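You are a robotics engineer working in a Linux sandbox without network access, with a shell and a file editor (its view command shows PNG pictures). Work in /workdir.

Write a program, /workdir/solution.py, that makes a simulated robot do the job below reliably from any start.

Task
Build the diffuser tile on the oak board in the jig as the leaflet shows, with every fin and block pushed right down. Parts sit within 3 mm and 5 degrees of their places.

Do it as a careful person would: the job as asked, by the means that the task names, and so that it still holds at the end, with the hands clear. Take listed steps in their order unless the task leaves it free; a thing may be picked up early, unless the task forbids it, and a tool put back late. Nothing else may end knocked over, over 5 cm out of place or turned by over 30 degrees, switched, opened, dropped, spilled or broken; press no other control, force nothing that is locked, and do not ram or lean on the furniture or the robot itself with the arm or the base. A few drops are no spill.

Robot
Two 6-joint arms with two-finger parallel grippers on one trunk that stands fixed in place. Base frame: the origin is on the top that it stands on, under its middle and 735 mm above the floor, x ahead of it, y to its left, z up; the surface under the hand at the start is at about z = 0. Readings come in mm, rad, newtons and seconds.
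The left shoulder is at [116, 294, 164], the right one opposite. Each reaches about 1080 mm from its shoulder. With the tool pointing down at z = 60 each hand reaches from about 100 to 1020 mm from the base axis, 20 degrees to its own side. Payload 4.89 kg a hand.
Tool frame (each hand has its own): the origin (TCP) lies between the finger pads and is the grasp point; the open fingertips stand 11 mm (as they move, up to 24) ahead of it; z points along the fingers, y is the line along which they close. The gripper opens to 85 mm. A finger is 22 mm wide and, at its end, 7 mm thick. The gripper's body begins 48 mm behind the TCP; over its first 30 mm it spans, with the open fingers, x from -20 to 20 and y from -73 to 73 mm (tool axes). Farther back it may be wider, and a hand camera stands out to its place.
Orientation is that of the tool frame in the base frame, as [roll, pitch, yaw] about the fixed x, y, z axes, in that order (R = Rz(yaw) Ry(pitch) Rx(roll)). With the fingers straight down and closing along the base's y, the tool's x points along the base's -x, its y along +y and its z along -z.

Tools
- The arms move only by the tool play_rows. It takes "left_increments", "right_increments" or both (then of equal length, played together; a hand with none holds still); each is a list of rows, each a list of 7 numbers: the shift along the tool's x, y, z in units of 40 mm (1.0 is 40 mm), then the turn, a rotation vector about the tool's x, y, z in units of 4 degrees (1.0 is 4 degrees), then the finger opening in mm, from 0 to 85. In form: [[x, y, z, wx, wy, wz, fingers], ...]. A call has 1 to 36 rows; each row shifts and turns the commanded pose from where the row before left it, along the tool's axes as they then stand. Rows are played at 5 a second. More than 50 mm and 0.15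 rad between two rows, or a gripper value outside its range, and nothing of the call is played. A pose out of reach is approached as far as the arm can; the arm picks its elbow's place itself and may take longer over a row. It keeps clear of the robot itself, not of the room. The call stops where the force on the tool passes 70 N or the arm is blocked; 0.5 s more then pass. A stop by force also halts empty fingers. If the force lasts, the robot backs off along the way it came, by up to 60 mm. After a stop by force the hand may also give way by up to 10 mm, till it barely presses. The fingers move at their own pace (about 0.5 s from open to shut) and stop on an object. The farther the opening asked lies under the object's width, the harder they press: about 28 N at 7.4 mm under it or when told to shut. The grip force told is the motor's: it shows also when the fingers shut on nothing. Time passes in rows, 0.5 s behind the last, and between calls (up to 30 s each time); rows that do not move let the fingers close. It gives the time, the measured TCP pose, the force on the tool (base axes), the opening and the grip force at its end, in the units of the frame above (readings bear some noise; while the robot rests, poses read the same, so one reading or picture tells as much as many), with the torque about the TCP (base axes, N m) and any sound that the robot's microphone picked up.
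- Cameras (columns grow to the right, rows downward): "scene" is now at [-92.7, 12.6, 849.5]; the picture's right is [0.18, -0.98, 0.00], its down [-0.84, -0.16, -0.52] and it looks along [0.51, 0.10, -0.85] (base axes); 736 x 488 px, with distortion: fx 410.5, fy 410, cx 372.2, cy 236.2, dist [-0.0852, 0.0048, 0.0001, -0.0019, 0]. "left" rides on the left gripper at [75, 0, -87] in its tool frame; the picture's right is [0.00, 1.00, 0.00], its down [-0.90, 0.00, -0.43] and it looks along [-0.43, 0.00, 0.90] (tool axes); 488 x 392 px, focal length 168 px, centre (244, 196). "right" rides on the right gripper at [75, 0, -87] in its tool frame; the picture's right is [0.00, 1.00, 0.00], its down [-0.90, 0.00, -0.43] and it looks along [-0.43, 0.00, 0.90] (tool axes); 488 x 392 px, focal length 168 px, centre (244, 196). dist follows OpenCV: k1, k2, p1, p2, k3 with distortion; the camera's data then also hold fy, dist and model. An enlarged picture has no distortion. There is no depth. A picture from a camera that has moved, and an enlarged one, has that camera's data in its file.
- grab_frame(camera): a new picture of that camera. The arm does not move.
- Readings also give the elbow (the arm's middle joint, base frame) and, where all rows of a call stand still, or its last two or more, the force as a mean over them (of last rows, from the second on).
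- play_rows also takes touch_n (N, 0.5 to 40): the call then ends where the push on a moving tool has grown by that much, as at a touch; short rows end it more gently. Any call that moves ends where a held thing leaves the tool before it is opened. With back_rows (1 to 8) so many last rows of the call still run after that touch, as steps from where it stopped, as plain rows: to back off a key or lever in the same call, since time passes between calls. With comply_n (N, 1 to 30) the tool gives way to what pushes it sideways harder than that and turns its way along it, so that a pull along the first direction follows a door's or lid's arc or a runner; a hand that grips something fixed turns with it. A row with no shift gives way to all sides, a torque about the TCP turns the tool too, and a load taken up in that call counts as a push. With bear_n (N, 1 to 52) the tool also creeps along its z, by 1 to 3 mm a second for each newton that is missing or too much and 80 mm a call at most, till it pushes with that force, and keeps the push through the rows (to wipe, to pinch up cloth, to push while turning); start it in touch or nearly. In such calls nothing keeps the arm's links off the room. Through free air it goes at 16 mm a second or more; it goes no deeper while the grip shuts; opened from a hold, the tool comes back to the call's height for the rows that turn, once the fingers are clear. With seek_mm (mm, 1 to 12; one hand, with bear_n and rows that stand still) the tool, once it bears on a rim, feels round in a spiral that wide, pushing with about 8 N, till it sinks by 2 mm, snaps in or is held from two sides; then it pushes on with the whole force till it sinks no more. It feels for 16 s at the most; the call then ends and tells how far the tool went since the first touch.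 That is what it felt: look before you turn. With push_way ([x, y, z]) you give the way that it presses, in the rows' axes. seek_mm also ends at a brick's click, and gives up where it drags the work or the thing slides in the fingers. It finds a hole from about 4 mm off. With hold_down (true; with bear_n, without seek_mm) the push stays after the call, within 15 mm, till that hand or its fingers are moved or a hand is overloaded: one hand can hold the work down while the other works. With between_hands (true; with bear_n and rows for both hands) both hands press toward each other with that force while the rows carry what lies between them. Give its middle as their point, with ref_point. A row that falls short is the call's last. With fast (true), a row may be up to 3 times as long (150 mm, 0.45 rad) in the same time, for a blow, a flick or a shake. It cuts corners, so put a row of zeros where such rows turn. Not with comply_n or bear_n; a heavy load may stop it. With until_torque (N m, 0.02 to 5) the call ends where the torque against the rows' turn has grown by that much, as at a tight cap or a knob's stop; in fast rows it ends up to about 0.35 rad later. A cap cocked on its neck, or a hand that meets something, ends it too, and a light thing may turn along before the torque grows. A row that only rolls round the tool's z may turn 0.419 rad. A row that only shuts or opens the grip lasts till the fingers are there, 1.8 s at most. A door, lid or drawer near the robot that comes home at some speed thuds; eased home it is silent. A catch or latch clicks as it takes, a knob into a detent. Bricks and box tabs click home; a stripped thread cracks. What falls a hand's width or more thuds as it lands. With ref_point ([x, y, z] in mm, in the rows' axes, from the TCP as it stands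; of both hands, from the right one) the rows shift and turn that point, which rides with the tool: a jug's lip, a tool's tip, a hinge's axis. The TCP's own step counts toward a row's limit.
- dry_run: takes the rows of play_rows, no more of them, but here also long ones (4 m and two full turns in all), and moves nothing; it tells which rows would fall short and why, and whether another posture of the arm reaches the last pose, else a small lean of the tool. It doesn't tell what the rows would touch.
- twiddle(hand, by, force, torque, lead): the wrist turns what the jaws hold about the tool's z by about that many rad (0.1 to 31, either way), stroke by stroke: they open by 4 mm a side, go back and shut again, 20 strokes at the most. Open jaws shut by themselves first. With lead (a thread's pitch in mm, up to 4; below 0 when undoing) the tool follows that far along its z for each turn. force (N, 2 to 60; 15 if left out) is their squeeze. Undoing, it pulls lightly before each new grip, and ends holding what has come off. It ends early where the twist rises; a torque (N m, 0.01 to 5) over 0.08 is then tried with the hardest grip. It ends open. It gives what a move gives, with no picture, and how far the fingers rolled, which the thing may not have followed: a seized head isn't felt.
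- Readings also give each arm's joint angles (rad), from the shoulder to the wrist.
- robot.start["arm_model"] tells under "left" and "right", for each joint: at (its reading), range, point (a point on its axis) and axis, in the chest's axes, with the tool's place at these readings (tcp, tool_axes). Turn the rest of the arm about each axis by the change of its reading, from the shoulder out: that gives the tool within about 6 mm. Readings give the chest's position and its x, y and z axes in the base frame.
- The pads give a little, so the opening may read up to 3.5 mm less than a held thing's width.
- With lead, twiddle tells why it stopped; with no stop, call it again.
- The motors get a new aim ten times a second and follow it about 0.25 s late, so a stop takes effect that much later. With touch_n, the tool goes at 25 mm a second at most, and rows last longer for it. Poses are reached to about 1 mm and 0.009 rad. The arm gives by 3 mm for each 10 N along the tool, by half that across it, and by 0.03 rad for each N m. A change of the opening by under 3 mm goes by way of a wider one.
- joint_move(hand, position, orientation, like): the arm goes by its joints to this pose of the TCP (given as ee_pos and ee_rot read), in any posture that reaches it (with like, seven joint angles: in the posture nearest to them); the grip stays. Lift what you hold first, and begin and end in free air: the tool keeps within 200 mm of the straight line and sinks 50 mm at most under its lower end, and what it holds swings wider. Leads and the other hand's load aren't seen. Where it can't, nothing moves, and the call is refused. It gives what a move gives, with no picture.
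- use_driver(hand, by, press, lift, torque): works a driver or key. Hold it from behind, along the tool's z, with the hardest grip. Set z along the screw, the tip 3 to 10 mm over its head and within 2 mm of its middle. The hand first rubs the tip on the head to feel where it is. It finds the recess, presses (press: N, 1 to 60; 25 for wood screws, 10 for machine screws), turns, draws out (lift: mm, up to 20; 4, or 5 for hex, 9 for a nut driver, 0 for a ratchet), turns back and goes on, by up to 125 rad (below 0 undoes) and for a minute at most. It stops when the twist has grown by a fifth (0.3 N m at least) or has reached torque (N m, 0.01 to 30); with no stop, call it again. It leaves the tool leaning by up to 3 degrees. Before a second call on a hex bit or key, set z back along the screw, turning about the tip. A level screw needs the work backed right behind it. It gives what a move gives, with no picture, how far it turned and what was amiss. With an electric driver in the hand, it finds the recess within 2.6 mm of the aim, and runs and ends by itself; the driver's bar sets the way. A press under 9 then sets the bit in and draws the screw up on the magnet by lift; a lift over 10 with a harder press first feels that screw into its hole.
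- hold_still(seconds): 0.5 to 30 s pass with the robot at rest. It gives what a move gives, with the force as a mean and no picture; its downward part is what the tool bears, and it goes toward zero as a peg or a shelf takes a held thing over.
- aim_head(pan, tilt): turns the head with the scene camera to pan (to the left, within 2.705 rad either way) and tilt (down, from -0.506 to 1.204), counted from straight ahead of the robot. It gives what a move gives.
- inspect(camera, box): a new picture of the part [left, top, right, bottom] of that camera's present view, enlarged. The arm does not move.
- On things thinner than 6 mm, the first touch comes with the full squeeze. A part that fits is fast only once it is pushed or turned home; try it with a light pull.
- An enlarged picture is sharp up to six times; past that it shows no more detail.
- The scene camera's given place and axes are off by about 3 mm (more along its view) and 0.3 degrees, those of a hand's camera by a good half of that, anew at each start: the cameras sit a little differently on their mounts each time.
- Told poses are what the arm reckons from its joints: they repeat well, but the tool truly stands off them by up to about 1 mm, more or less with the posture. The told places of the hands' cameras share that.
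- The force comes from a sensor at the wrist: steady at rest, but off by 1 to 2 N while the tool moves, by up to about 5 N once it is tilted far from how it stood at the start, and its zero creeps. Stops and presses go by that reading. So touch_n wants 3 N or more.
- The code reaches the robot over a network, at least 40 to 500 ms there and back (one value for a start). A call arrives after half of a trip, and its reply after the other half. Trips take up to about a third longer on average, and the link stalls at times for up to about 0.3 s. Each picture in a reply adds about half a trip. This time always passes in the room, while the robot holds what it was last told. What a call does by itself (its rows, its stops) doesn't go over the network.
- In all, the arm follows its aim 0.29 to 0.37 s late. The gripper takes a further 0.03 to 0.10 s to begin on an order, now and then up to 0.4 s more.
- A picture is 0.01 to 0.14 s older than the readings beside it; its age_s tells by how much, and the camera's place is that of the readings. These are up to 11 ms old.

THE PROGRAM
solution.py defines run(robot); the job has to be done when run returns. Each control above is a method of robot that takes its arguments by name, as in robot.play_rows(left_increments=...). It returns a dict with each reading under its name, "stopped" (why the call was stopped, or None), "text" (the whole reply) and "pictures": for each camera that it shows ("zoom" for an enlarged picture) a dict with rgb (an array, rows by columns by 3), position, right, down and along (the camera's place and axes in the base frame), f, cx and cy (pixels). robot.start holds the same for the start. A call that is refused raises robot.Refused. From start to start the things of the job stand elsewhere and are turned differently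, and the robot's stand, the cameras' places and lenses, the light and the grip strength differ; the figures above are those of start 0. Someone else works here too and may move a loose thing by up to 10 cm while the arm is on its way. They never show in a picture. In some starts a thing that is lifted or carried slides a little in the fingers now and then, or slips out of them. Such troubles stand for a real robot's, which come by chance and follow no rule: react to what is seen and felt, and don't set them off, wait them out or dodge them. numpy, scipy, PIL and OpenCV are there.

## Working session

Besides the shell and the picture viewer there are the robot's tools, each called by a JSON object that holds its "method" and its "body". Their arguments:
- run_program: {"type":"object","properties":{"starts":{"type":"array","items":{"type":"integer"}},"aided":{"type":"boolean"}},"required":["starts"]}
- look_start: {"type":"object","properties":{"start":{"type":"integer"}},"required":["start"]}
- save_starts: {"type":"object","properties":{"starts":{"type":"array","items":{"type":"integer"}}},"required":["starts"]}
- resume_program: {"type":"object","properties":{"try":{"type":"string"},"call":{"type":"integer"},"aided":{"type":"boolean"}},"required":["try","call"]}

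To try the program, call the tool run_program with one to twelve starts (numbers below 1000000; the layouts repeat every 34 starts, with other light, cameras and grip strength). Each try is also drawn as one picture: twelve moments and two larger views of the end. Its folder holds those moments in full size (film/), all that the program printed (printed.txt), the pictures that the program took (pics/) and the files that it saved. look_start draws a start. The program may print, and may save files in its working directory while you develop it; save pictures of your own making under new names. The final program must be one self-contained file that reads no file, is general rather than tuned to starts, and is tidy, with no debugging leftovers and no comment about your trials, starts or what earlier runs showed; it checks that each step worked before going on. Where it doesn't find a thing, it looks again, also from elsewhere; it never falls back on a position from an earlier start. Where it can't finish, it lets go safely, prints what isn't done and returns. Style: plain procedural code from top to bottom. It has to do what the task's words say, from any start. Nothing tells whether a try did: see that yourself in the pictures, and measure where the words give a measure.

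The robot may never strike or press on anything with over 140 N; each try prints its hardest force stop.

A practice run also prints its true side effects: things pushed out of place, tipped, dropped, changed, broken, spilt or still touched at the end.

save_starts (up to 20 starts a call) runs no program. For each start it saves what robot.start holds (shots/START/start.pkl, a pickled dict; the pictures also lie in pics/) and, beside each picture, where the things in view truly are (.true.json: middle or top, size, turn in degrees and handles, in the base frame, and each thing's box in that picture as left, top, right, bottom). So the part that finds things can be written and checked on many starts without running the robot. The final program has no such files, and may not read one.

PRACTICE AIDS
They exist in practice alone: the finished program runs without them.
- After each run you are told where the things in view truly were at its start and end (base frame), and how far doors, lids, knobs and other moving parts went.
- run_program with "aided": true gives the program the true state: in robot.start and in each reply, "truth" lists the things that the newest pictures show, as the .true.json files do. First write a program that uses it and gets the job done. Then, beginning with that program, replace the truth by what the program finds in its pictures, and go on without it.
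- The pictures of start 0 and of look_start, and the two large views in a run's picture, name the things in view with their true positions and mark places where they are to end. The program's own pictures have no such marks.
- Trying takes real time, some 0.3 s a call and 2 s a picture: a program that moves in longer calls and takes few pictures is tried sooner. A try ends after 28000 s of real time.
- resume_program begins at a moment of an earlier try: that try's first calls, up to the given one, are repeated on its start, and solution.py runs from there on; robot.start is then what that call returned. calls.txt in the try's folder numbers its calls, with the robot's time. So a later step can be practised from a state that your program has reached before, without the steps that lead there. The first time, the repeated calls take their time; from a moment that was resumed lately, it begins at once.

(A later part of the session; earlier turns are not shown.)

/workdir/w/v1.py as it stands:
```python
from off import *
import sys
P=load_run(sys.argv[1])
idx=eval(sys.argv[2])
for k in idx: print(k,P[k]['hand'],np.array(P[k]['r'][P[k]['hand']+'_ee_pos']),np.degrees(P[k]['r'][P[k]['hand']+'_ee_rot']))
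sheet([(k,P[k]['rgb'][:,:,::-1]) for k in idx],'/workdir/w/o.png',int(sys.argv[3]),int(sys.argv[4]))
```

{"method": "run_program", "body": {"starts": [5008,6031,6032,6034,6036,6037,6038,6040,6041,6042], "aided": true}}

```text
start 5008: the program ran to its end; ended at 1669 s after 747 calls; force stops 0; side effects: none; picture: runs/040_start5008/film.png
truly, at the start (base frame, mm): birch fin middle [225.0, -292.0, 29.0], turned -18.0 degrees; walnut fin middle [635.0, -213.0, 26.0], turned 90.0 degrees; birch fin middle [236.0, -258.0, 29.0], turned -18.0 degrees; walnut fin middle [671.0, -213.0, 26.0], turned 90.0 degrees; birch fin middle [247.0, -224.0, 29.0], turned -18.0 degrees; walnut fin middle [707.0, -213.0, 26.0], turned 90.0 degrees; birch fin middle [259.0, -190.0, 29.0], turned -18.0 degrees; walnut fin middle [743.0, -213.0, 26.0], turned 90.0 degrees; medium teal block middle [845.0, -195.0, 23.0], turned -106.0 degrees; short yellow block middle [67.0, -284.0, 13.0], turned 20.0 degrees; tall red block middle [926.0, -226.0, 32.0], turned 31.0 degrees; short yellow block middle [44.0, -103.0, 13.0], turned -1.0 degrees; tall red block middle [792.0, -86.0, 32.0], turned 53.0 degrees; medium teal block middle [926.0, -136.0, 23.0], turned -22.0 degrees; tall red block middle [87.0, -192.0, 32.0], turned -34.0 degrees; medium teal block middle [725.0, -351.0, 23.0], turned 16.0 degrees
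truly, at the end (base frame, mm): birch fin middle [471.0, -151.0, 35.0], turned 0.0 degrees; walnut fin middle [447.0, -175.0, 38.0], turned 90.0 degrees; birch fin middle [470.0, -104.0, 35.0], turned 0.0 degrees; walnut fin middle [400.0, -175.0, 38.0], turned 90.0 degrees; birch fin middle [471.0, -198.0, 35.0], turned 0.0 degrees; walnut fin middle [494.0, -175.0, 38.0], turned 90.0 degrees; birch fin middle [471.0, -245.0, 35.0], turned 0.0 degrees; walnut fin middle [541.0, -175.0, 38.0], turned 90.0 degrees; medium teal block middle [518.0, -174.0, 41.0], turned -90.0 degrees; short yellow block middle [517.0, -222.0, 31.0], turned 0.0 degrees; tall red block middle [424.0, -222.0, 50.0], turned 0.0 degrees; short yellow block middle [423.0, -174.0, 31.0], turned 1.0 degrees; tall red block middle [470.0, -175.0, 50.0], turned 90.0 degrees; medium teal block middle [470.0, -222.0, 41.0], turned -90.0 degrees; tall red block middle [517.0, -127.0, 50.0], turned -90.0 degrees; medium teal block middle [423.0, -127.0, 41.0], turned 0.0 degrees
birch fin 1: the birch part slipped out of the fingers
birch fin 1: stopped in row 1 (left hand): the held thing left the tool; the commanded pose is now the measured one
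birch fin 3: stopped in row 4 (left hand): the held thing left the tool; the commanded pose is now the measured one
birch fin 3: the fingers did not close on the birch part
birch fin 3: the fingers did not close on the birch part
birch fin 3: the fingers did not close on the birch part
birch fin 3: the fingers did not close on the birch part
walnut fin 1: the walnut part slipped out of the fingers
walnut fin 2: the walnut part slipped out of the fingers
red block of the back row: the fingers did not close on the red part
teal block of the middle row: the teal part slipped out of the fingers
The tile is built.
calls 747 pics 121 [744 1665.5]

start 6031: the program ran to its end; ended at 849 s after 428 calls; force stops 0; side effects: none; picture: runs/040_start6031/film.png
truly, at the start (base frame, mm): birch fin middle [787.0, 83.0, 29.0], turned 152.0 degrees; walnut fin middle [360.0, 215.0, 26.0], turned -87.0 degrees; birch fin middle [770.0, 51.0, 29.0], turned 152.0 degrees; walnut fin middle [324.0, 213.0, 26.0], turned -87.0 degrees; birch fin middle [753.0, 20.0, 29.0], turned 152.0 degrees; walnut fin middle [288.0, 212.0, 26.0], turned -87.0 degrees; birch fin middle [736.0, -12.0, 29.0], turned 152.0 degrees; walnut fin middle [252.0, 210.0, 26.0], turned -87.0 degrees; medium teal block middle [312.0, 6.0, 23.0], turned 174.0 degrees; short yellow block middle [844.0, 206.0, 13.0], turned -175.0 degrees; tall red block middle [63.0, 75.0, 32.0], turned 11.0 degrees; short yellow block middle [950.0, -18.0, 13.0], turned 169.0 degrees; tall red block middle [307.0, 85.0, 32.0], turned -145.0 degrees; medium teal block middle [167.0, 103.0, 23.0], turned -172.0 degrees; tall red block middle [964.0, 79.0, 32.0], turned 61.0 degrees; medium teal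 block middle [188.0, 260.0, 23.0], turned -169.0 degrees
truly, at the end (base frame, mm): birch fin middle [530.0, 5.0, 35.0], turned 0.0 degrees; walnut fin middle [600.0, 75.0, 38.0], turned -90.0 degrees; birch fin middle [530.0, 146.0, 35.0], turned -180.0 degrees; walnut fin middle [553.0, 75.0, 38.0], turned -90.0 degrees; birch fin middle [530.0, 99.0, 35.0], turned 180.0 degrees; walnut fin middle [506.0, 75.0, 38.0], turned -90.0 degrees; birch fin middle [530.0, 52.0, 35.0], turned 180.0 degrees; walnut fin middle [459.0, 75.0, 38.0], turned -90.0 degrees; medium teal block middle [577.0, 28.0, 41.0], turned -90.0 degrees; short yellow block middle [530.0, 28.0, 31.0], turned 180.0 degrees; tall red block middle [530.0, 75.0, 50.0], turned 0.0 degrees; short yellow block middle [577.0, 75.0, 31.0], turned 90.0 degrees; tall red block middle [483.0, 28.0, 50.0], turned -90.0 degrees; medium teal block middle [483.0, 75.0, 41.0], turned 180.0 degrees; tall red block middle [577.0, 122.0, 50.0], turned 90.0 degrees; medium teal block middle [530.0, 122.0, 41.0], turned 90.0 degrees
red block of the back row: the red part slipped out of the fingers
red block of the front row: the red part slipped out of the fingers
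red block of the front row: the red part slipped out of the fingers
The tile is built.
calls 428 pics 44 [425  845.5]

start 6032: the program ran to its end; ended at 1754 s after 822 calls; force stops 0; side effects: none; picture: runs/040_start6032/film.png
truly, at the start (base frame, mm): birch fin middle [798.0, 246.0, 29.0], turned 148.0 degrees; walnut fin middle [358.0, 131.0, 26.0], turned -91.0 degrees; birch fin middle [779.0, 215.0, 29.0], turned 148.0 degrees; walnut fin middle [322.0, 132.0, 26.0], turned -91.0 degrees; birch fin middle [760.0, 184.0, 29.0], turned 148.0 degrees; walnut fin middle [286.0, 132.0, 26.0], turned -91.0 degrees; birch fin middle [741.0, 154.0, 29.0], turned 148.0 degrees; walnut fin middle [250.0, 133.0, 26.0], turned -91.0 degrees; medium teal block middle [322.0, -16.0, 23.0], turned -144.0 degrees; short yellow block middle [926.0, 112.0, 13.0], turned -147.0 degrees; tall red block middle [119.0, 96.0, 32.0], turned 166.0 degrees; short yellow block middle [936.0, 6.0, 13.0], turned -161.0 degrees; tall red block middle [232.0, -8.0, 32.0], turned 88.0 degrees; medium teal block middle [164.0, 24.0, 23.0], turned 177.0 degrees; tall red block middle [823.0, 58.0, 32.0], turned -158.0 degrees; medium teal block middle [189.0, 245.0, 23.0], turned -180.0 degrees
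truly, at the end (base frame, mm): birch fin middle [530.0, 145.0, 35.0], turned 180.0 degrees; walnut fin middle [601.0, 75.0, 38.0], turned -90.0 degrees; birch fin middle [530.0, 98.0, 35.0], turned 180.0 degrees; walnut fin middle [554.0, 75.0, 38.0], turned -90.0 degrees; birch fin middle [530.0, 51.0, 35.0], turned 0.0 degrees; walnut fin middle [507.0, 75.0, 38.0], turned -90.0 degrees; birch fin middle [530.0, 4.0, 35.0], turned 0.0 degrees; walnut fin middle [460.0, 75.0, 38.0], turned 90.0 degrees; medium teal block middle [483.0, 75.0, 41.0], turned -180.0 degrees; short yellow block middle [578.0, 74.0, 31.0], turned -180.0 degrees; tall red block middle [577.0, 121.0, 50.0], turned 180.0 degrees; short yellow block middle [483.0, 122.0, 31.0], turned -90.0 degrees; tall red block middle [530.0, 75.0, 50.0], turned 90.0 degrees; medium teal block middle [577.0, 27.0, 41.0], turned -90.0 degrees; tall red block middle [483.0, 27.0, 50.0], turned 180.0 degrees; medium teal block middle [530.0, 122.0, 41.0], turned -180.0 degrees
birch fin 2: the birch part slipped out of the fingers
birch fin 2: the birch part slipped out of the fingers
birch fin 2: the birch fin 2 is not right down
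birch fin 4: the birch part slipped out of the fingers
birch fin 4: the birch part slipped out of the fingers
walnut fin 4: the walnut part slipped out of the fingers
walnut fin 4: the walnut fin 4 is not right down
walnut fin 4: the fingers did not close on the walnut part
walnut fin 4: the fingers did not close on the walnut part
walnut fin 4: stopped in row 3 (left hand): the held thing left the tool; the commanded pose is now the measured one
walnut fin 4: the fingers did not close on the walnut part
walnut fin 4: stopped in row 3 (left hand): the held thing left the tool; the commanded pose is now the measured one
walnut fin 4: the fingers did not close on the walnut part
walnut fin 4: the fingers did not close on the walnut part
walnut fin 4: the fingers did not close on the walnut part
walnut fin 4: stopped in row 3 (right hand): the held thing left the tool; the commanded pose is now the measured one
walnut fin 4: the fingers did not close on the walnut part
walnut fin 4: stopped in row 3 (left hand): the held thing left the tool; the commanded pose is now the measured one
walnut fin 4: the fingers did not close on the walnut part
walnut fin 4: stopped in row 3 (right hand): the held thing left the tool; the commanded pose is now the measured one
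walnut fin 4: the walnut part slipped out of the fingers
yellow block of the back row: the yellow part slipped out of the fingers
teal block of the back row: the teal part slipped out of the fingers
teal block of the middle row: the teal part slipped out of the fingers
yellow block of the front row: the yellow part slipped out of the fingers
The tile is built.
calls 822 pics 111 [819 1750.8]

start 6034: the program ran to its end; ended at 849 s after 426 calls; force stops 0; side effects: none; picture: runs/040_start6034/film.png
truly, at the start (base frame, mm): birch fin middle [733.0, 117.0, 29.0], turned -166.0 degrees; walnut fin middle [382.0, 62.0, 26.0], turned -93.0 degrees; birch fin middle [741.0, 82.0, 29.0], turned -166.0 degrees; walnut fin middle [347.0, 64.0, 26.0], turned -93.0 degrees; birch fin middle [750.0, 47.0, 29.0], turned -166.0 degrees; walnut fin middle [311.0, 66.0, 26.0], turned -93.0 degrees; birch fin middle [759.0, 12.0, 29.0], turned -166.0 degrees; walnut fin middle [275.0, 68.0, 26.0], turned -93.0 degrees; medium teal block middle [281.0, 209.0, 23.0], turned -144.0 degrees; short yellow block middle [947.0, 183.0, 13.0], turned -151.0 degrees; tall red block middle [87.0, 138.0, 32.0], turned 94.0 degrees; short yellow block middle [924.0, -47.0, 13.0], turned 173.0 degrees; tall red block middle [214.0, 12.0, 32.0], turned 137.0 degrees; medium teal block middle [115.0, 20.0, 23.0], turned -157.0 degrees; tall red block middle [887.0, 80.0, 32.0], turned 164.0 degrees; medium teal block middle [202.0, 178.0, 23.0], turned -176.0 degrees
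truly, at the end (base frame, mm): birch fin middle [530.0, 4.0, 35.0], turned 180.0 degrees; walnut fin middle [601.0, 75.0, 38.0], turned -90.0 degrees; birch fin middle [530.0, 51.0, 35.0], turned 180.0 degrees; walnut fin middle [554.0, 75.0, 38.0], turned -90.0 degrees; birch fin middle [531.0, 99.0, 35.0], turned 180.0 degrees; walnut fin middle [507.0, 75.0, 38.0], turned -90.0 degrees; birch fin middle [531.0, 145.0, 35.0], turned 180.0 degrees; walnut fin middle [460.0, 75.0, 38.0], turned -90.0 degrees; medium teal block middle [577.0, 28.0, 41.0], turned -180.0 degrees; short yellow block middle [578.0, 75.0, 31.0], turned 90.0 degrees; tall red block middle [531.0, 75.0, 50.0], turned 90.0 degrees; short yellow block middle [484.0, 122.0, 31.0], turned 180.0 degrees; tall red block middle [483.0, 28.0, 50.0], turned 180.0 degrees; medium teal block middle [531.0, 122.0, 41.0], turned -90.0 degrees; tall red block middle [578.0, 122.0, 50.0], turned 90.0 degrees; medium teal block middle [484.0, 75.0, 41.0], turned -180.0 degrees
birch fin 2: injected drop
walnut fin 2: the walnut part slipped out of the fingers
yellow block of the middle row: the yellow part slipped out of the fingers
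The tile is built.
calls 426 pics 44 [423  845.4]

start 6036: the program ran to its end; ended at 1780 s after 678 calls; force stops 0; side effects: none; picture: runs/040_start6036/film.png
truly, at the start (base frame, mm): birch fin middle [748.0, 176.0, 29.0], turned 171.0 degrees; walnut fin middle [384.0, 101.0, 26.0], turned -77.0 degrees; birch fin middle [742.0, 140.0, 29.0], turned 171.0 degrees; walnut fin middle [349.0, 93.0, 26.0], turned -77.0 degrees; birch fin middle [736.0, 105.0, 29.0], turned 171.0 degrees; walnut fin middle [314.0, 85.0, 26.0], turned -77.0 degrees; birch fin middle [731.0, 69.0, 29.0], turned 171.0 degrees; walnut fin middle [279.0, 77.0, 26.0], turned -77.0 degrees; medium teal block middle [205.0, 101.0, 23.0], turned 172.0 degrees; short yellow block middle [851.0, 242.0, 13.0], turned -176.0 degrees; tall red block middle [120.0, 111.0, 32.0], turned 148.0 degrees; short yellow block middle [905.0, 14.0, 13.0], turned 158.0 degrees; tall red block middle [208.0, 18.0, 32.0], turned -175.0 degrees; medium teal block middle [115.0, -10.0, 23.0], turned -109.0 degrees; tall red block middle [919.0, 89.0, 32.0], turned 164.0 degrees; medium teal block middle [238.0, 281.0, 23.0], turned 141.0 degrees
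truly, at the end (base frame, mm): birch fin middle [531.0, 145.0, 35.0], turned 180.0 degrees; walnut fin middle [601.0, 75.0, 38.0], turned -90.0 degrees; birch fin middle [531.0, 98.0, 35.0], turned 180.0 degrees; walnut fin middle [554.0, 75.0, 38.0], turned 90.0 degrees; birch fin middle [531.0, 51.0, 35.0], turned 180.0 degrees; walnut fin middle [507.0, 75.0, 38.0], turned -90.0 degrees; birch fin middle [530.0, 4.0, 35.0], turned 180.0 degrees; walnut fin middle [460.0, 75.0, 38.0], turned -90.0 degrees; medium teal block middle [577.0, 27.0, 41.0], turned 180.0 degrees; short yellow block middle [531.0, 28.0, 31.0], turned 180.0 degrees; tall red block middle [483.0, 28.0, 50.0], turned -180.0 degrees; short yellow block middle [483.0, 122.0, 31.0], turned 90.0 degrees; tall red block middle [353.0, -89.0, 23.0], turned -174.0 degrees; medium teal block middle [530.0, 121.0, 41.0], turned 180.0 degrees; tall red block middle [530.0, 75.0, 50.0], turned 90.0 degrees; medium teal block middle [483.0, 75.0, 41.0], turned 90.0 degrees
walnut fin 2: the walnut part slipped out of the fingers
walnut fin 2: the walnut fin 2 is not right down
walnut fin 3: the walnut part slipped out of the fingers
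walnut fin 4: the walnut part slipped out of the fingers
red block of the back row: the red part slipped out of the fingers
yellow block of the middle row: the yellow part slipped out of the fingers
teal block of the front row: the teal part slipped out of the fingers
Stopped: no red part is found that a hand can take. Not done: red block of the front row.
calls 678 pics 121 [676 1776.2]

start 6037: the program ran to its end; ended at 909 s after 455 calls; force stops 0; side effects: none; picture: runs/040_start6037/film.png
truly, at the start (base frame, mm): birch fin middle [795.0, 75.0, 29.0], turned 168.0 degrees; walnut fin middle [384.0, 149.0, 26.0], turned -73.0 degrees; birch fin middle [788.0, 39.0, 29.0], turned 168.0 degrees; walnut fin middle [349.0, 139.0, 26.0], turned -73.0 degrees; birch fin middle [781.0, 4.0, 29.0], turned 168.0 degrees; walnut fin middle [315.0, 128.0, 26.0], turned -73.0 degrees; birch fin middle [774.0, -31.0, 29.0], turned 168.0 degrees; walnut fin middle [280.0, 118.0, 26.0], turned -73.0 degrees; medium teal block middle [197.0, 80.0, 23.0], turned -173.0 degrees; short yellow block middle [895.0, 190.0, 13.0], turned -147.0 degrees; tall red block middle [134.0, 112.0, 32.0], turned -8.0 degrees; short yellow block middle [906.0, -23.0, 13.0], turned 163.0 degrees; tall red block middle [204.0, 18.0, 32.0], turned -89.0 degrees; medium teal block middle [121.0, 8.0, 23.0], turned 162.0 degrees; tall red block middle [999.0, -52.0, 32.0], turned -37.0 degrees; medium teal block middle [272.0, 274.0, 23.0], turned -173.0 degrees
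truly, at the end (base frame, mm): birch fin middle [530.0, 145.0, 35.0], turned -180.0 degrees; walnut fin middle [601.0, 75.0, 38.0], turned -90.0 degrees; birch fin middle [530.0, 99.0, 35.0], turned -180.0 degrees; walnut fin middle [554.0, 75.0, 38.0], turned -90.0 degrees; birch fin middle [530.0, 51.0, 35.0], turned 0.0 degrees; walnut fin middle [507.0, 75.0, 38.0], turned -90.0 degrees; birch fin middle [530.0, 4.0, 35.0], turned -180.0 degrees; walnut fin middle [459.0, 75.0, 38.0], turned -90.0 degrees; medium teal block middle [577.0, 28.0, 41.0], turned 180.0 degrees; short yellow block middle [531.0, 28.0, 31.0], turned -180.0 degrees; tall red block middle [530.0, 75.0, 50.0], turned 0.0 degrees; short yellow block middle [482.0, 122.0, 31.0], turned 90.0 degrees; tall red block middle [483.0, 27.0, 50.0], turned 0.0 degrees; medium teal block middle [483.0, 75.0, 41.0], turned -90.0 degrees; tall red block middle [578.0, 122.0, 50.0], turned 0.0 degrees; medium teal block middle [530.0, 122.0, 41.0], turned -180.0 degrees
birch fin 2: the birch part slipped out of the fingers
birch fin 2: the birch fin 2 is not right down
yellow block of the back row: the fingers did not close on the yellow part
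teal block of the back row: the teal part slipped out of the fingers
teal block of the middle row: the teal part slipped out of the fingers
red block of the front row: the red part slipped out of the fingers
The tile is built.
calls 455 pics 49 [452  905.3]

start 6038: the program ran to its end; ended at 1193 s after 548 calls; force stops 0; side effects: none; picture: runs/040_start6038/film.png
truly, at the start (base frame, mm): birch fin middle [820.0, 139.0, 29.0], turned 165.0 degrees; walnut fin middle [446.0, 160.0, 26.0], turned -97.0 degrees; birch fin middle [810.0, 104.0, 29.0], turned 165.0 degrees; walnut fin middle [410.0, 164.0, 26.0], turned -97.0 degrees; birch fin middle [801.0, 70.0, 29.0], turned 165.0 degrees; walnut fin middle [375.0, 168.0, 26.0], turned -97.0 degrees; birch fin middle [792.0, 35.0, 29.0], turned 165.0 degrees; walnut fin middle [339.0, 173.0, 26.0], turned -97.0 degrees; medium teal block middle [233.0, 98.0, 23.0], turned -171.0 degrees; short yellow block middle [837.0, 299.0, 13.0], turned 152.0 degrees; tall red block middle [128.0, 89.0, 32.0], turned 165.0 degrees; short yellow block middle [928.0, 35.0, 13.0], turned 153.0 degrees; tall red block middle [235.0, 0.0, 32.0], turned -156.0 degrees; medium teal block middle [135.0, -2.0, 23.0], turned -155.0 degrees; tall red block middle [882.0, -38.0, 32.0], turned -81.0 degrees; medium teal block middle [257.0, 235.0, 23.0], turned 44.0 degrees
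truly, at the end (base frame, mm): birch fin middle [580.0, 146.0, 35.0], turned -180.0 degrees; walnut fin middle [510.0, 75.0, 38.0], turned -90.0 degrees; birch fin middle [580.0, 98.0, 35.0], turned -180.0 degrees; walnut fin middle [604.0, 75.0, 38.0], turned -90.0 degrees; birch fin middle [580.0, 51.0, 35.0], turned -180.0 degrees; walnut fin middle [557.0, 75.0, 38.0], turned -90.0 degrees; birch fin middle [580.0, 4.0, 35.0], turned -180.0 degrees; walnut fin middle [651.0, 75.0, 38.0], turned -90.0 degrees; medium teal block middle [627.0, 27.0, 41.0], turned -180.0 degrees; short yellow block middle [580.0, 27.0, 31.0], turned 90.0 degrees; tall red block middle [580.0, 75.0, 50.0], turned 180.0 degrees; short yellow block middle [533.0, 122.0, 31.0], turned 90.0 degrees; tall red block middle [533.0, 28.0, 50.0], turned -90.0 degrees; medium teal block middle [580.0, 122.0, 41.0], turned 180.0 degrees; tall red block middle [627.0, 122.0, 50.0], turned -180.0 degrees; medium teal block middle [534.0, 75.0, 41.0], turned 0.0 degrees
birch fin 2: the birch part slipped out of the fingers
birch fin 3: the birch part slipped out of the fingers
walnut fin 1: the walnut part slipped out of the fingers
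walnut fin 1: the fingers did not close on the walnut part
walnut fin 2: the walnut part slipped out of the fingers
teal block of the front row: the teal part slipped out of the fingers
The tile is built.
calls 548 pics 69 [545 1189.7]

start 6040: the program ran to its end; ended at 895 s after 437 calls; force stops 0; side effects: none; picture: runs/040_start6040/film.png
truly, at the start (base frame, mm): birch fin middle [746.0, 162.0, 29.0], turned -178.0 degrees; walnut fin middle [387.0, 83.0, 26.0], turned -96.0 degrees; birch fin middle [747.0, 126.0, 29.0], turned -178.0 degrees; walnut fin middle [351.0, 87.0, 26.0], turned -96.0 degrees; birch fin middle [748.0, 90.0, 29.0], turned -178.0 degrees; walnut fin middle [315.0, 91.0, 26.0], turned -96.0 degrees; birch fin middle [749.0, 54.0, 29.0], turned -178.0 degrees; walnut fin middle [279.0, 95.0, 26.0], turned -96.0 degrees; medium teal block middle [180.0, 100.0, 23.0], turned 167.0 degrees; short yellow block middle [956.0, 175.0, 13.0], turned -142.0 degrees; tall red block middle [117.0, 93.0, 32.0], turned -175.0 degrees; short yellow block middle [892.0, -68.0, 13.0], turned 146.0 degrees; tall red block middle [208.0, 17.0, 32.0], turned -80.0 degrees; medium teal block middle [140.0, 13.0, 23.0], turned -161.0 degrees; tall red block middle [907.0, 107.0, 32.0], turned -173.0 degrees; medium teal block middle [333.0, 302.0, 23.0], turned -152.0 degrees
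truly, at the end (base frame, mm): birch fin middle [531.0, 145.0, 35.0], turned 180.0 degrees; walnut fin middle [601.0, 75.0, 38.0], turned -90.0 degrees; birch fin middle [530.0, 98.0, 35.0], turned 180.0 degrees; walnut fin middle [554.0, 75.0, 38.0], turned -90.0 degrees; birch fin middle [530.0, 51.0, 35.0], turned 180.0 degrees; walnut fin middle [507.0, 75.0, 38.0], turned -90.0 degrees; birch fin middle [530.0, 4.0, 35.0], turned 180.0 degrees; walnut fin middle [460.0, 75.0, 38.0], turned -90.0 degrees; medium teal block middle [530.0, 122.0, 41.0], turned -180.0 degrees; short yellow block middle [483.0, 122.0, 31.0], turned 180.0 degrees; tall red block middle [530.0, 75.0, 50.0], turned -90.0 degrees; short yellow block middle [577.0, 75.0, 31.0], turned 90.0 degrees; tall red block middle [483.0, 28.0, 50.0], turned -90.0 degrees; medium teal block middle [483.0, 75.0, 41.0], turned -90.0 degrees; tall red block middle [578.0, 122.0, 50.0], turned 180.0 degrees; medium teal block middle [577.0, 28.0, 41.0], turned 179.0 degrees
birch fin 2: the birch part slipped out of the fingers
walnut fin 4: the walnut part slipped out of the fingers
yellow block of the back row: the fingers met something on the way down
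teal block of the back row: the teal part slipped out of the fingers
yellow block of the middle row: the yellow part slipped out of the fingers
red block of the front row: the red part slipped out of the fingers
The tile is built.
calls 437 pics 49 [434  891.5]

start 6041: the program ran to its end; ended at 852 s after 441 calls; force stops 0; side effects: none; picture: runs/040_start6041/film.png
truly, at the start (base frame, mm): birch fin middle [742.0, 158.0, 29.0], turned -176.0 degrees; walnut fin middle [369.0, 169.0, 26.0], turned -70.0 degrees; birch fin middle [744.0, 122.0, 29.0], turned -176.0 degrees; walnut fin middle [335.0, 156.0, 26.0], turned -70.0 degrees; birch fin middle [746.0, 86.0, 29.0], turned -176.0 degrees; walnut fin middle [302.0, 144.0, 26.0], turned -70.0 degrees; birch fin middle [749.0, 50.0, 29.0], turned -176.0 degrees; walnut fin middle [268.0, 131.0, 26.0], turned -70.0 degrees; medium teal block middle [228.0, -22.0, 23.0], turned -175.0 degrees; short yellow block middle [880.0, 223.0, 13.0], turned 147.0 degrees; tall red block middle [75.0, 115.0, 32.0], turned -174.0 degrees; short yellow block middle [932.0, 71.0, 13.0], turned 169.0 degrees; tall red block middle [291.0, -6.0, 32.0], turned 168.0 degrees; medium teal block middle [151.0, 12.0, 23.0], turned 64.0 degrees; tall red block middle [1023.0, 53.0, 32.0], turned 44.0 degrees; medium teal block middle [156.0, 117.0, 23.0], turned -153.0 degrees
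truly, at the end (base frame, mm): birch fin middle [530.0, 145.0, 35.0], turned -180.0 degrees; walnut fin middle [507.0, 75.0, 38.0], turned -90.0 degrees; birch fin middle [530.0, 98.0, 35.0], turned -180.0 degrees; walnut fin middle [460.0, 75.0, 38.0], turned -90.0 degrees; birch fin middle [530.0, 4.0, 35.0], turned -180.0 degrees; walnut fin middle [601.0, 75.0, 38.0], turned -90.0 degrees; birch fin middle [530.0, 51.0, 35.0], turned -180.0 degrees; walnut fin middle [554.0, 75.0, 38.0], turned -90.0 degrees; medium teal block middle [530.0, 121.0, 41.0], turned 180.0 degrees; short yellow block middle [531.0, 28.0, 31.0], turned 90.0 degrees; tall red block middle [530.0, 75.0, 50.0], turned 180.0 degrees; short yellow block middle [484.0, 122.0, 31.0], turned 90.0 degrees; tall red block middle [483.0, 28.0, 50.0], turned -180.0 degrees; medium teal block middle [577.0, 27.0, 41.0], turned 90.0 degrees; tall red block middle [577.0, 122.0, 50.0], turned 0.0 degrees; medium teal block middle [483.0, 75.0, 41.0], turned -90.0 degrees
birch fin 4: injected drop
walnut fin 1: the walnut part slipped out of the fingers
walnut fin 2: the walnut part slipped out of the fingers
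red block of the middle row: the red block of the middle row caught on the rim
yellow block of the front row: the yellow part slipped out of the fingers
The tile is built.
calls 441 pics 47 [438  849.2]

start 6042: the program ran to its end; ended at 954 s after 478 calls; force stops 0; side effects: none; picture: runs/040_start6042/film.png
truly, at the start (base frame, mm): birch fin middle [745.0, 200.0, 29.0], turned -173.0 degrees; walnut fin middle [398.0, 49.0, 26.0], turned -97.0 degrees; birch fin middle [749.0, 164.0, 29.0], turned -173.0 degrees; walnut fin middle [363.0, 53.0, 26.0], turned -97.0 degrees; birch fin middle [754.0, 128.0, 29.0], turned -173.0 degrees; walnut fin middle [327.0, 58.0, 26.0], turned -97.0 degrees; birch fin middle [758.0, 92.0, 29.0], turned -173.0 degrees; walnut fin middle [291.0, 63.0, 26.0], turned -97.0 degrees; medium teal block middle [185.0, 63.0, 23.0], turned 83.0 degrees; short yellow block middle [904.0, 236.0, 13.0], turned -150.0 degrees; tall red block middle [104.0, 127.0, 32.0], turned -153.0 degrees; short yellow block middle [945.0, 6.0, 13.0], turned -167.0 degrees; tall red block middle [219.0, -29.0, 32.0], turned -170.0 degrees; medium teal block middle [112.0, 55.0, 23.0], turned -164.0 degrees; tall red block middle [928.0, 104.0, 32.0], turned -169.0 degrees; medium teal block middle [270.0, 240.0, 23.0], turned 151.0 degrees
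truly, at the end (base frame, mm): birch fin middle [530.0, 145.0, 35.0], turned -180.0 degrees; walnut fin middle [506.0, 75.0, 38.0], turned -90.0 degrees; birch fin middle [530.0, 98.0, 35.0], turned -180.0 degrees; walnut fin middle [459.0, 75.0, 38.0], turned -90.0 degrees; birch fin middle [530.0, 51.0, 35.0], turned 180.0 degrees; walnut fin middle [601.0, 75.0, 38.0], turned -90.0 degrees; birch fin middle [530.0, 4.0, 35.0], turned -180.0 degrees; walnut fin middle [554.0, 75.0, 38.0], turned -90.0 degrees; medium teal block middle [577.0, 27.0, 41.0], turned 90.0 degrees; short yellow block middle [530.0, 28.0, 31.0], turned 180.0 degrees; tall red block middle [529.0, 75.0, 50.0], turned -90.0 degrees; short yellow block middle [483.0, 121.0, 31.0], turned -90.0 degrees; tall red block middle [483.0, 28.0, 50.0], turned -90.0 degrees; medium teal block middle [530.0, 122.0, 41.0], turned -180.0 degrees; tall red block middle [577.0, 122.0, 50.0], turned -90.0 degrees; medium teal block middle [483.0, 75.0, 41.0], turned -180.0 degrees
birch fin 3: the birch part slipped out of the fingers
red block of the back row: injected drop
yellow block of the middle row: the yellow part slipped out of the fingers
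teal block of the front row: the fingers did not close on the teal part
teal block of the front row: the teal part slipped out of the fingers
The tile is built.
calls 478 pics 57 [475  950.2]
```

```bash
cd /workdir && grep -n "red" runs/040_start6036/log.txt | grep -v "] play\|] push" | cut -c1-200 | head -50
```

```text
133:[305  731.2] grasp l red [40. 40. 64.] (208.0,17.8,71.5,94.0) tilt 0 open 62.0 gap 30 w 40.0 
135:[307  735.2] SETBACK in play the red part slipped out of the fingers [('left', '(341.3,4.8,161.9,92.3)', 28.0)]
136:[313  751.6] fit_part #41 red score 0.59 mid [352.6 -89.6  22. ] yaw -174 tilt 90 TRUE ([353.0, -89.0, 23.0], -174.0, 90)
137:[319  768.7] fit_part #44 red score 0.58 mid [353.  -89.   22.2] yaw 40 tilt 91 TRUE ([353.0, -89.0, 23.0], -174.0, 90)
140:[325  789.5] grasp l red [40. 40. 64.] (119.8,110.7,71.5,-121.8) tilt 0 open 62.0 gap 29 w 40.0 
146:[334  811.2] press_home red block of the back row done
184:[408 1007.6] grasp l red [40. 40. 64.] (913.2,90.6,70.7,163.6) tilt 15 open 70.0 gap 29 w 40.0 RELAY
192:[420 1036.0] grasp l red [40. 40. 64.] (650.7,284.3,71.5,164.9) tilt 0 open 62.0 gap 50 w 40.0 
199:[430 1059.2] press_home red block of the middle row done
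241:[522 1281.3] fit_part #65 red score 0.53 mid [354.6 -90.1  18.2] yaw -172 tilt 90 TRUE ([353.0, -89.0, 23.0], -174.0, 90)
243:[528 1305.4] fit_part #68 red score 0.52 mid [352.2 -89.3  23.2] yaw -16 tilt 90 TRUE ([353.0, -89.0, 23.0], -174.0, 90)
245:[534 1331.3] fit_part #71 red score 0.53 mid [353.  -89.4  22.1] yaw -12 tilt 89 TRUE ([353.0, -89.0, 23.0], -174.0, 90)
247:[540 1358.5] fit_part #74 red score 0.54 mid [352.8 -89.5  22.9] yaw -173 tilt 89 TRUE ([353.0, -89.0, 23.0], -174.0, 90)
249:[546 1382.0] fit_part #77 red score 0.52 mid [351.9 -88.8  22.1] yaw 5 tilt 90 TRUE ([353.0, -89.0, 23.0], -174.0, 90)
251:[552 1407.6] fit_part #80 red score 0.55 mid [353.  -89.4  24.4] yaw 168 tilt 89 TRUE ([353.0, -89.0, 23.0], -174.0, 90)
252:[555 1417.5] look_for #81 red r(349.8,-57.5,23.9,167.5) err[-0.  -0.4  1.4] -18 TRUE [([483.0, 28.0, 50.0], -180.0, 0), ([353.0, -89.0, 23.0], -174.0, 90), ([530.0, 75.0, 50.0], 90.0, 0)]
253:[558 1423.5] look_for #82 red r(349.8,-57.5,23.9,167.5) err[-0.  -0.4  1.4] -18 TRUE [([483.0, 28.0, 50.0], -180.0, 0), ([353.0, -89.0, 23.0], -174.0, 90), ([530.0, 75.0, 50.0], 90.0, 0)]
254:[561 1430.9] look_for #83 red r(349.8,-57.5,23.9,167.5) err[-0.  -0.4  1.4] -18 TRUE [([483.0, 28.0, 50.0], -180.0, 0), ([353.0, -89.0, 23.0], -174.0, 90), ([530.0, 75.0, 50.0], 90.0, 0)]
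255:[564 1437.8] look_for #84 red r(349.8,-57.5,23.9,167.5) err[-0.  -0.4  1.4] -18 TRUE [([483.0, 28.0, 50.0], -180.0, 0), ([353.0, -89.0, 23.0], -174.0, 90), ([530.0, 75.0, 50.0], 90.0, 0)]
256:[567 1446.9] look_for #85 red r(349.8,-57.5,23.9,167.5) err[-0.  -0.4  1.4] -18 TRUE [([483.0, 28.0, 50.0], -180.0, 0), ([353.0, -89.0, 23.0], -174.0, 90), ([530.0, 75.0, 50.0], 90.0, 0)]
257:[571 1456.6] look_for #86 red r(349.8,-57.5,23.9,167.5) err[-0.  -0.4  1.4] -18 TRUE [([483.0, 28.0, 50.0], -180.0, 0), ([353.0, -89.0, 23.0], -174.0, 90), ([530.0, 75.0, 50.0], 90.0, 0)]
258:[575 1464.5] look_for #87 red r(349.8,-57.5,23.9,167.5) err[-0.  -0.4  1.4] -18 TRUE [([483.0, 28.0, 50.0], -180.0, 0), ([353.0, -89.0, 23.0], -174.0, 90), ([530.0, 75.0, 50.0], 90.0, 0)]
259:[577 1471.7] look_for #88 red r(349.8,-57.5,23.9,167.5) err[-0.  -0.4  1.4] -18 TRUE [([483.0, 28.0, 50.0], -180.0, 0), ([353.0, -89.0, 23.0], -174.0, 90), ([530.0, 75.0, 50.0], 90.0, 0)]
260:[581 1479.7] look_for #89 red r(349.8,-57.5,23.9,167.5) err[-0.  -0.4  1.4] -18 TRUE [([483.0, 28.0, 50.0], -180.0, 0), ([353.0, -89.0, 23.0], -174.0, 90), ([530.0, 75.0, 50.0], 90.0, 0)]
261:[585 1493.8] look_for #90 red r(349.8,-57.5,23.9,167.5) err[-0.  -0.4  1.4] -18 TRUE [([483.0, 28.0, 50.0], -180.0, 0), ([353.0, -89.0, 23.0], -174.0, 90), ([530.0, 75.0, 50.0], 90.0, 0)]
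262:[589 1504.6] look_for #91 red r(349.8,-57.5,23.9,167.5) err[-0.  -0.4  1.4] -18 TRUE [([483.0, 28.0, 50.0], -180.0, 0), ([353.0, -89.0, 23.0], -174.0, 90), ([530.0, 75.0, 50.0], 90.0, 0)]
263:[592 1510.9] look_for #92 red r(349.8,-57.5,23.9,167.5) err[-0.  -0.4  1.4] -18 TRUE [([483.0, 28.0, 50.0], -180.0, 0), ([353.0, -89.0, 23.0], -174.0, 90), ([530.0, 75.0, 50.0], 90.0, 0)]
264:[595 1517.7] look_for #93 red r(349.8,-57.5,23.9,167.5) err[-0.  -0.4  1.4] -18 TRUE [([483.0, 28.0, 50.0], -180.0, 0), ([353.0, -89.0, 23.0], -174.0, 90), ([530.0, 75.0, 50.0], 90.0, 0)]
265:[600 1535.2] look_for #94 red r(349.8,-57.5,23.9,167.5) err[-0.  -0.4  1.4] -18 TRUE [([483.0, 28.0, 50.0], -180.0, 0), ([353.0, -89.0, 23.0], -174.0, 90), ([530.0, 75.0, 50.0], 90.0, 0)]
266:[604 1554.3] look_for #95 red r(349.8,-57.5,23.9,167.5) err[-0.  -0.4  1.4] -18 TRUE [([483.0, 28.0, 50.0], -180.0, 0), ([353.0, -89.0, 23.0], -174.0, 90), ([530.0, 75.0, 50.0], 90.0, 0)]
267:[606 1562.1] look_for #96 red r(349.8,-57.5,23.9,167.5) err[-0.  -0.4  1.4] -18 TRUE [([483.0, 28.0, 50.0], -180.0, 0), ([353.0, -89.0, 23.0], -174.0, 90), ([530.0, 75.0, 50.0], 90.0, 0)]
268:[610 1582.8] look_for #97 red r(349.8,-57.5,23.9,167.5) err[-0.  -0.4  1.4] -18 TRUE [([483.0, 28.0, 50.0], -180.0, 0), ([353.0, -89.0, 23.0], -174.0, 90), ([530.0, 75.0, 50.0], 90.0, 0)]
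269:[614 1595.8] look_for #98 red r(349.8,-57.5,23.9,167.5) err[-0.  -0.4  1.4] -18 TRUE [([483.0, 28.0, 50.0], -180.0, 0), ([353.0, -89.0, 23.0], -174.0, 90), ([530.0, 75.0, 50.0], 90.0, 0)]
270:[617 1606.8] look_for #99 red r(349.8,-57.5,23.9,167.5) err[-0.  -0.4  1.4] -18 TRUE [([483.0, 28.0, 50.0], -180.0, 0), ([353.0, -89.0, 23.0], -174.0, 90), ([530.0, 75.0, 50.0], 90.0, 0)]
271:[623 1629.2] look_for #100 red r(349.8,-57.5,23.9,167.5) err[-0.  -0.4  1.4] -18 TRUE [([483.0, 28.0, 50.0], -180.0, 0), ([353.0, -89.0, 23.0], -174.0, 90), ([530.0, 75.0, 50.0], 90.0, 0)]
272:[626 1645.5] look_for #101 red r(349.8,-57.5,23.9,167.5) err[-0.  -0.4  1.4] -18 TRUE [([483.0, 28.0, 50.0], -180.0, 0), ([353.0, -89.0, 23.0], -174.0, 90), ([530.0, 75.0, 50.0], 90.0, 0)]
273:[628 1650.1] look_for #102 red r(349.8,-57.5,23.9,167.5) err[-0.  -0.4  1.4] -18 TRUE [([483.0, 28.0, 50.0], -180.0, 0), ([353.0, -89.0, 23.0], -174.0, 90), ([530.0, 75.0, 50.0], 90.0, 0)]
274:[631 1657.0] look_for #103 red r(349.8,-57.5,23.9,167.5) err[-0.  -0.4  1.4] -18 TRUE [([483.0, 28.0, 50.0], -180.0, 0), ([353.0, -89.0, 23.0], -174.0, 90), ([530.0, 75.0, 50.0], 90.0, 0)]
275:[635 1665.3] look_for #104 red r(349.8,-57.5,23.9,167.5) err[-0.  -0.4  1.4] -18 | r(545.1,117.7,0.0,0.0) err[ 15.1  42.7 -18. ] 0 TRUE [([483.0, 28.0, 50.0], -180.0, 0), ([353.0, -89.0, 23.0], -1
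276:[641 1678.9] fit_part #107 red score 0.15 mid [527.4  75.2 114.7] yaw -179 tilt 6 TRUE ([530.0, 75.0, 50.0], 90.0, 0)
277:[648 1695.2] fit_part #110 red score 0.14 mid [469.2  28.5 100. ] yaw -88 tilt 86 TRUE ([483.0, 28.0, 50.0], -180.0, 0)
278:[654 1710.2] fit_part #113 red score 0.21 mid [531.3  74.7 112.6] yaw -179 tilt 6 TRUE ([530.0, 75.0, 50.0], 90.0, 0)
279:[657 1721.7] look_for #114 red r(349.8,-57.5,23.9,167.5) err[-0.  -0.4  1.4] -18 TRUE [([483.0, 28.0, 50.0], -180.0, 0), ([353.0, -89.0, 23.0], -174.0, 90), ([530.0, 75.0, 50.0], 90.0, 0)]
280:[660 1730.1] look_for #115 red r(349.8,-57.5,23.9,167.5) err[-0.  -0.4  1.4] -18 TRUE [([483.0, 28.0, 50.0], -180.0, 0), ([353.0, -89.0, 23.0], -174.0, 90), ([530.0, 75.0, 50.0], 90.0, 0)]
281:[662 1735.2] look_for #116 red r(349.8,-57.5,23.9,167.5) err[-0.  -0.4  1.4] -18 TRUE [([483.0, 28.0, 50.0], -180.0, 0), ([353.0, -89.0, 23.0], -174.0, 90), ([530.0, 75.0, 50.0], 90.0, 0)]
282:[665 1743.6] look_for #117 red r(349.8,-57.5,23.9,167.5) err[-0.  -0.4  1.4] -18 TRUE [([483.0, 28.0, 50.0], -180.0, 0), ([353.0, -89.0, 23.0], -174.0, 90), ([530.0, 75.0, 50.0], 90.0, 0)]
283:[668 1750.3] look_for #118 red r(349.8,-57.5,23.9,167.5) err[-0.  -0.4  1.4] -18 TRUE [([483.0, 28.0, 50.0], -180.0, 0), ([353.0, -89.0, 23.0], -174.0, 90), ([530.0, 75.0, 50.0], 90.0, 0)]
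284:[671 1763.0] look_for #119 red r(349.8,-57.5,23.9,167.5) err[-0.  -0.4  1.4] -18 TRUE [([483.0, 28.0, 50.0], -180.0, 0), ([353.0, -89.0, 23.0], -174.0, 90), ([530.0, 75.0, 50.0], 90.0, 0)]
285:[676 1776.2] look_for #120 red r(349.8,-57.5,23.9,167.5) err[-0.  -0.4  1.4] -18 TRUE [([483.0, 28.0, 50.0], -180.0, 0), ([353.0, -89.0, 23.0], -174.0, 90), ([530.0, 75.0, 50.0], 90.0, 0)]
```

```bash
cd /workdir && cat w/lg.sh; grep -v "] play\|] push" runs/040_start6032/log.txt | awk '/walnut fin 3 done/{f=1} f{print} /walnut fin 4 done/{exit}' | cut -c1-210
```

```text
# w/lg.sh RUN [from to] [all]
f=/workdir/runs/$1/log.txt
grep "^\[" $f | awk -v a=${2:-0} -v b=${3:-9999} '{s=$0; sub(/^\[ */,"",s); n=s+0; if(n>=a&&n<=b) print}' | if [ -n "$4" ]; then cat; else grep -v "\] play \|\] push"; fi | sed "s/'name': //; s/'centre': //; s/'size': \[[^]]*\], //; s/'foot_top_z': //" | cut -c1-${W:-200}
[324  684.9] press_home walnut fin 3 done
[327  688.2] look_closely #46 l w(250.1,132.8,6.0,-91.1) err[ 0.1 -0.2  0. ] -0
[331  697.0] grasp l walnut [167.   6.  40.] (250.1,132.8,49.9,88.9) tilt 0 open 28.0 gap 9 w 6.1 
[333  700.8] INJECT travel 0.99 at [459.8, 76.9, 143.4] w 0.0
[333  700.8] SETBACK in play the walnut part slipped out of the fingers [('left', '(459.8,76.9,143.4,90.2)', 0.0)]
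[340  714.6] SETBACK in press_home the walnut fin 4 is not right down [('left', '(459.8,75.3,130.0,89.8)', 0.0)]
[348  725.5] fit_part #49 walnut score 0.61 mid [412.5  86.9   7.3] yaw -90 tilt 105 TRUE ([412.0, 87.0, 8.0], -90.0, 105)
[355  745.2] fit_part #52 walnut score 0.77 mid [412.8  87.    7.8] yaw -90 tilt 105 TRUE ([412.0, 87.0, 8.0], -90.0, 105)
[361  766.5] SETBACK in grasp the fingers did not close on the walnut part [('left', '(405.4,139.2,35.5,85.9)', 28.4)]
[368  779.3] fit_part #55 walnut score 0.78 mid [412.7  86.6   8. ] yaw 90 tilt 105 TRUE ([412.0, 87.0, 8.0], -90.0, 105)
[374  799.3] SETBACK in grasp the fingers did not close on the walnut part [('left', '(405.6,126.7,35.4,94.0)', 28.4)]
[382  810.6] fit_part #58 walnut score 0.70 mid [412.2  86.8   8.2] yaw -90 tilt 100 TRUE ([412.0, 87.0, 8.0], -90.0, 105)
[387  831.7] SETBACK in play stopped in row 3 (left hand): the held thing left the tool; the commanded pose is now the measured one [('left', '(412.1,176.4,38.4,179.8)', 59.8)]
[395  843.7] fit_part #61 walnut score 0.68 mid [412.5 122.1   7.5] yaw -90 tilt 106 TRUE ([412.0, 122.0, 8.0], -90.0, 105)
[401  863.4] SETBACK in grasp the fingers did not close on the walnut part [('left', '(405.3,175.5,32.8,85.9)', 27.7)]
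[402  864.5] SETBACK in play stopped in row 3 (left hand): the held thing left the tool; the commanded pose is now the measured one [('left', '(403.8,175.3,45.5,86.0)', 28.1)]
[409  878.2] fit_part #64 walnut score 0.76 mid [409.3 122.3   7.1] yaw -91 tilt 104 TRUE ([409.0, 123.0, 8.0], -91.0, 103)
[418  905.2] SETBACK in grasp the fingers did not close on the walnut part [('right', '(403.6,176.1,32.7,-94.7)', 28.1)]
[429  924.8] fit_part #67 walnut score 0.77 mid [411.4 121.5   8.2] yaw 86 tilt 101 TRUE ([412.0, 122.0, 8.0], -94.0, 102)
[436  946.2] SETBACK in grasp the fingers did not close on the walnut part [('left', '(410.4,174.2,35.8,-97.0)', 28.8)]
[443  955.1] fit_part #70 walnut score 0.83 mid [410.2 121.8   8.2] yaw -93 tilt 104 TRUE ([410.0, 122.0, 8.0], -93.0, 102)
[450  980.1] SETBACK in grasp the fingers did not close on the walnut part [('right', '(407.3,175.1,33.8,83.2)', 28.8)]
[451  981.2] SETBACK in play stopped in row 3 (right hand): the held thing left the tool; the commanded pose is now the measured one [('right', '(405.9,175.5,44.3,83.3)', 28.1)]
[460  999.2] fit_part #73 walnut score 0.74 mid [407.  121.9   7.5] yaw 84 tilt 100 TRUE ([407.0, 122.0, 8.0], -96.0, 100)
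[464 1020.5] make_room w(435.6,209.4,11.1,84.3) err[ 2.  12.5 -0.5] -4
[472 1033.0] fit_part #76 walnut score 0.80 mid [413.6 199.5   7.7] yaw -92 tilt 104 TRUE ([414.0, 199.0, 8.0], -92.0, 106)
[478 1054.0] SETBACK in grasp the fingers did not close on the walnut part [('left', '(409.5,246.6,31.0,-92.0)', 29.5)]
[479 1055.1] SETBACK in play stopped in row 3 (left hand): the held thing left the tool; the commanded pose is now the measured one [('left', '(408.9,247.0,44.8,-91.9)', 27.7)]
[489 1067.8] fit_part #79 walnut score 0.80 mid [409.4 200.1   7.3] yaw 88 tilt 104 TRUE ([409.0, 200.0, 7.0], -91.0, 103)
[498 1095.6] SETBACK in grasp the fingers did not close on the walnut part [('right', '(405.3,247.3,29.7,-91.4)', 29.9)]
[499 1096.8] SETBACK in play stopped in row 3 (right hand): the held thing left the tool; the commanded pose is now the measured one [('right', '(405.0,246.8,41.3,-91.4)', 28.1)]
[507 1115.2] fit_part #82 walnut score 0.81 mid [405.5 200.    6.7] yaw 89 tilt 102 TRUE ([406.0, 200.0, 7.0], -91.0, 102)
[514 1137.4] grasp l walnut [167.  40.   6.] (401.0,240.5,32.0,-88.0) tilt 19 open 62.0 gap 4 w 39.6 RELAY
[521 1151.2] set_down l (497.9,309.9,28.4,-36.6)
[527 1159.3] fit_part #85 walnut score 0.89 mid [531.5 285.1   2.8] yaw -36 tilt 91 TRUE ([532.0, 285.0, 3.0], -36.0, 90)
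[535 1181.7] INJECT lift 0.42 at [493.5, 312.5, 47.3] w 28.1
[535 1181.7] SETBACK in play the walnut part slipped out of the fingers [('left', '(493.5,312.5,47.3,143.6)', 28.1)]
[542 1191.0] fit_part #88 walnut score 0.88 mid [531.7 285.    2.9] yaw 144 tilt 89 TRUE ([532.0, 285.0, 3.0], -36.0, 90)
[549 1213.3] grasp l walnut [167.  40.   6.] (569.5,257.1,20.5,143.6) tilt 0 open 62.0 gap 7 w 40.0 RELAY
[562 1250.4] set_down r (440.9,315.2,43.9,-123.7)
[562 1250.4] hand_over from left 
[566 1260.0] look_closely #89 l w(440.8,315.0,0.0,56.4) err[-0.2  0.   0. ] -1
[571 1269.6] grasp l walnut [167.   6.  40.] (440.8,315.0,43.9,-123.6) tilt 0 open 28.0 gap 19 w 6.1 
[582 1288.9] press_home walnut fin 4 done
```

```bash
cd /workdir && W=200 sh w/lg.sh 040_start6036 515 553; head -1 runs/040_start6036/log.txt | cut -c1-200; python w/v1.py 040_start6036 "[63,64,65]" 3 480
```

```text
[516 1269.7] press_home teal block of the front row done
[522 1281.3] fit_part #65 red score 0.53 mid [354.6 -90.1  18.2] yaw -172 tilt 90 TRUE ([353.0, -89.0, 23.0], -174.0, 90)
[522 1281.3] make_room r(350.4,-58.3,20.0,-172.5) err[ 1.6 -1.1 -3. ] 2
[528 1305.4] fit_part #68 red score 0.52 mid [352.2 -89.3  23.2] yaw -16 tilt 90 TRUE ([353.0, -89.0, 23.0], -174.0, 90)
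[528 1305.4] make_room r(349.5,-57.4,20.0,-15.7) err[-0.8 -0.3 -3. ] -22
[534 1331.3] fit_part #71 red score 0.53 mid [353.  -89.4  22.1] yaw -12 tilt 89 TRUE ([353.0, -89.0, 23.0], -174.0, 90)
[534 1331.3] make_room r(349.8,-57.6,20.0,-12.4) err[-0.  -0.4 -3. ] -18
[540 1358.5] fit_part #74 red score 0.54 mid [352.8 -89.5  22.9] yaw -173 tilt 89 TRUE ([353.0, -89.0, 23.0], -174.0, 90)
[540 1358.5] make_room r(349.2,-57.7,20.0,-173.4) err[-0.2 -0.5 -3. ] 1
[546 1382.0] fit_part #77 red score 0.52 mid [351.9 -88.8  22.1] yaw 5 tilt 90 TRUE ([353.0, -89.0, 23.0], -174.0, 90)
[546 1382.0] make_room r(354.9,-120.6,20.0,5.4) err[-1.1  0.2 -3. ] -1
[552 1407.6] fit_part #80 red score 0.55 mid [353.  -89.4  24.4] yaw 168 tilt 89 TRUE ([353.0, -89.0, 23.0], -174.0, 90)
[ 26   67.6] survey board (530.0,74.8,0.0,179.7) leaf ['(818.0,-166.6,0.0,177.8)', '(190.4,-170.2,0.0,-1.2)'] b(748.5,175.6,6.0,170.4) w(384.9,102.1,6.0,102.6) y(158.2,251.6,0.0,29.5) y(848.4,242.2,0.
63 left [317.9  27.9 170.6] [-179.9   -0.2 -128.8]
64 left [317.9  27.9 170.5] [ 180.    -0.2 -128.3]
65 left [392.7  30.2 170.2] [179.9   0.1 -76.7]
```

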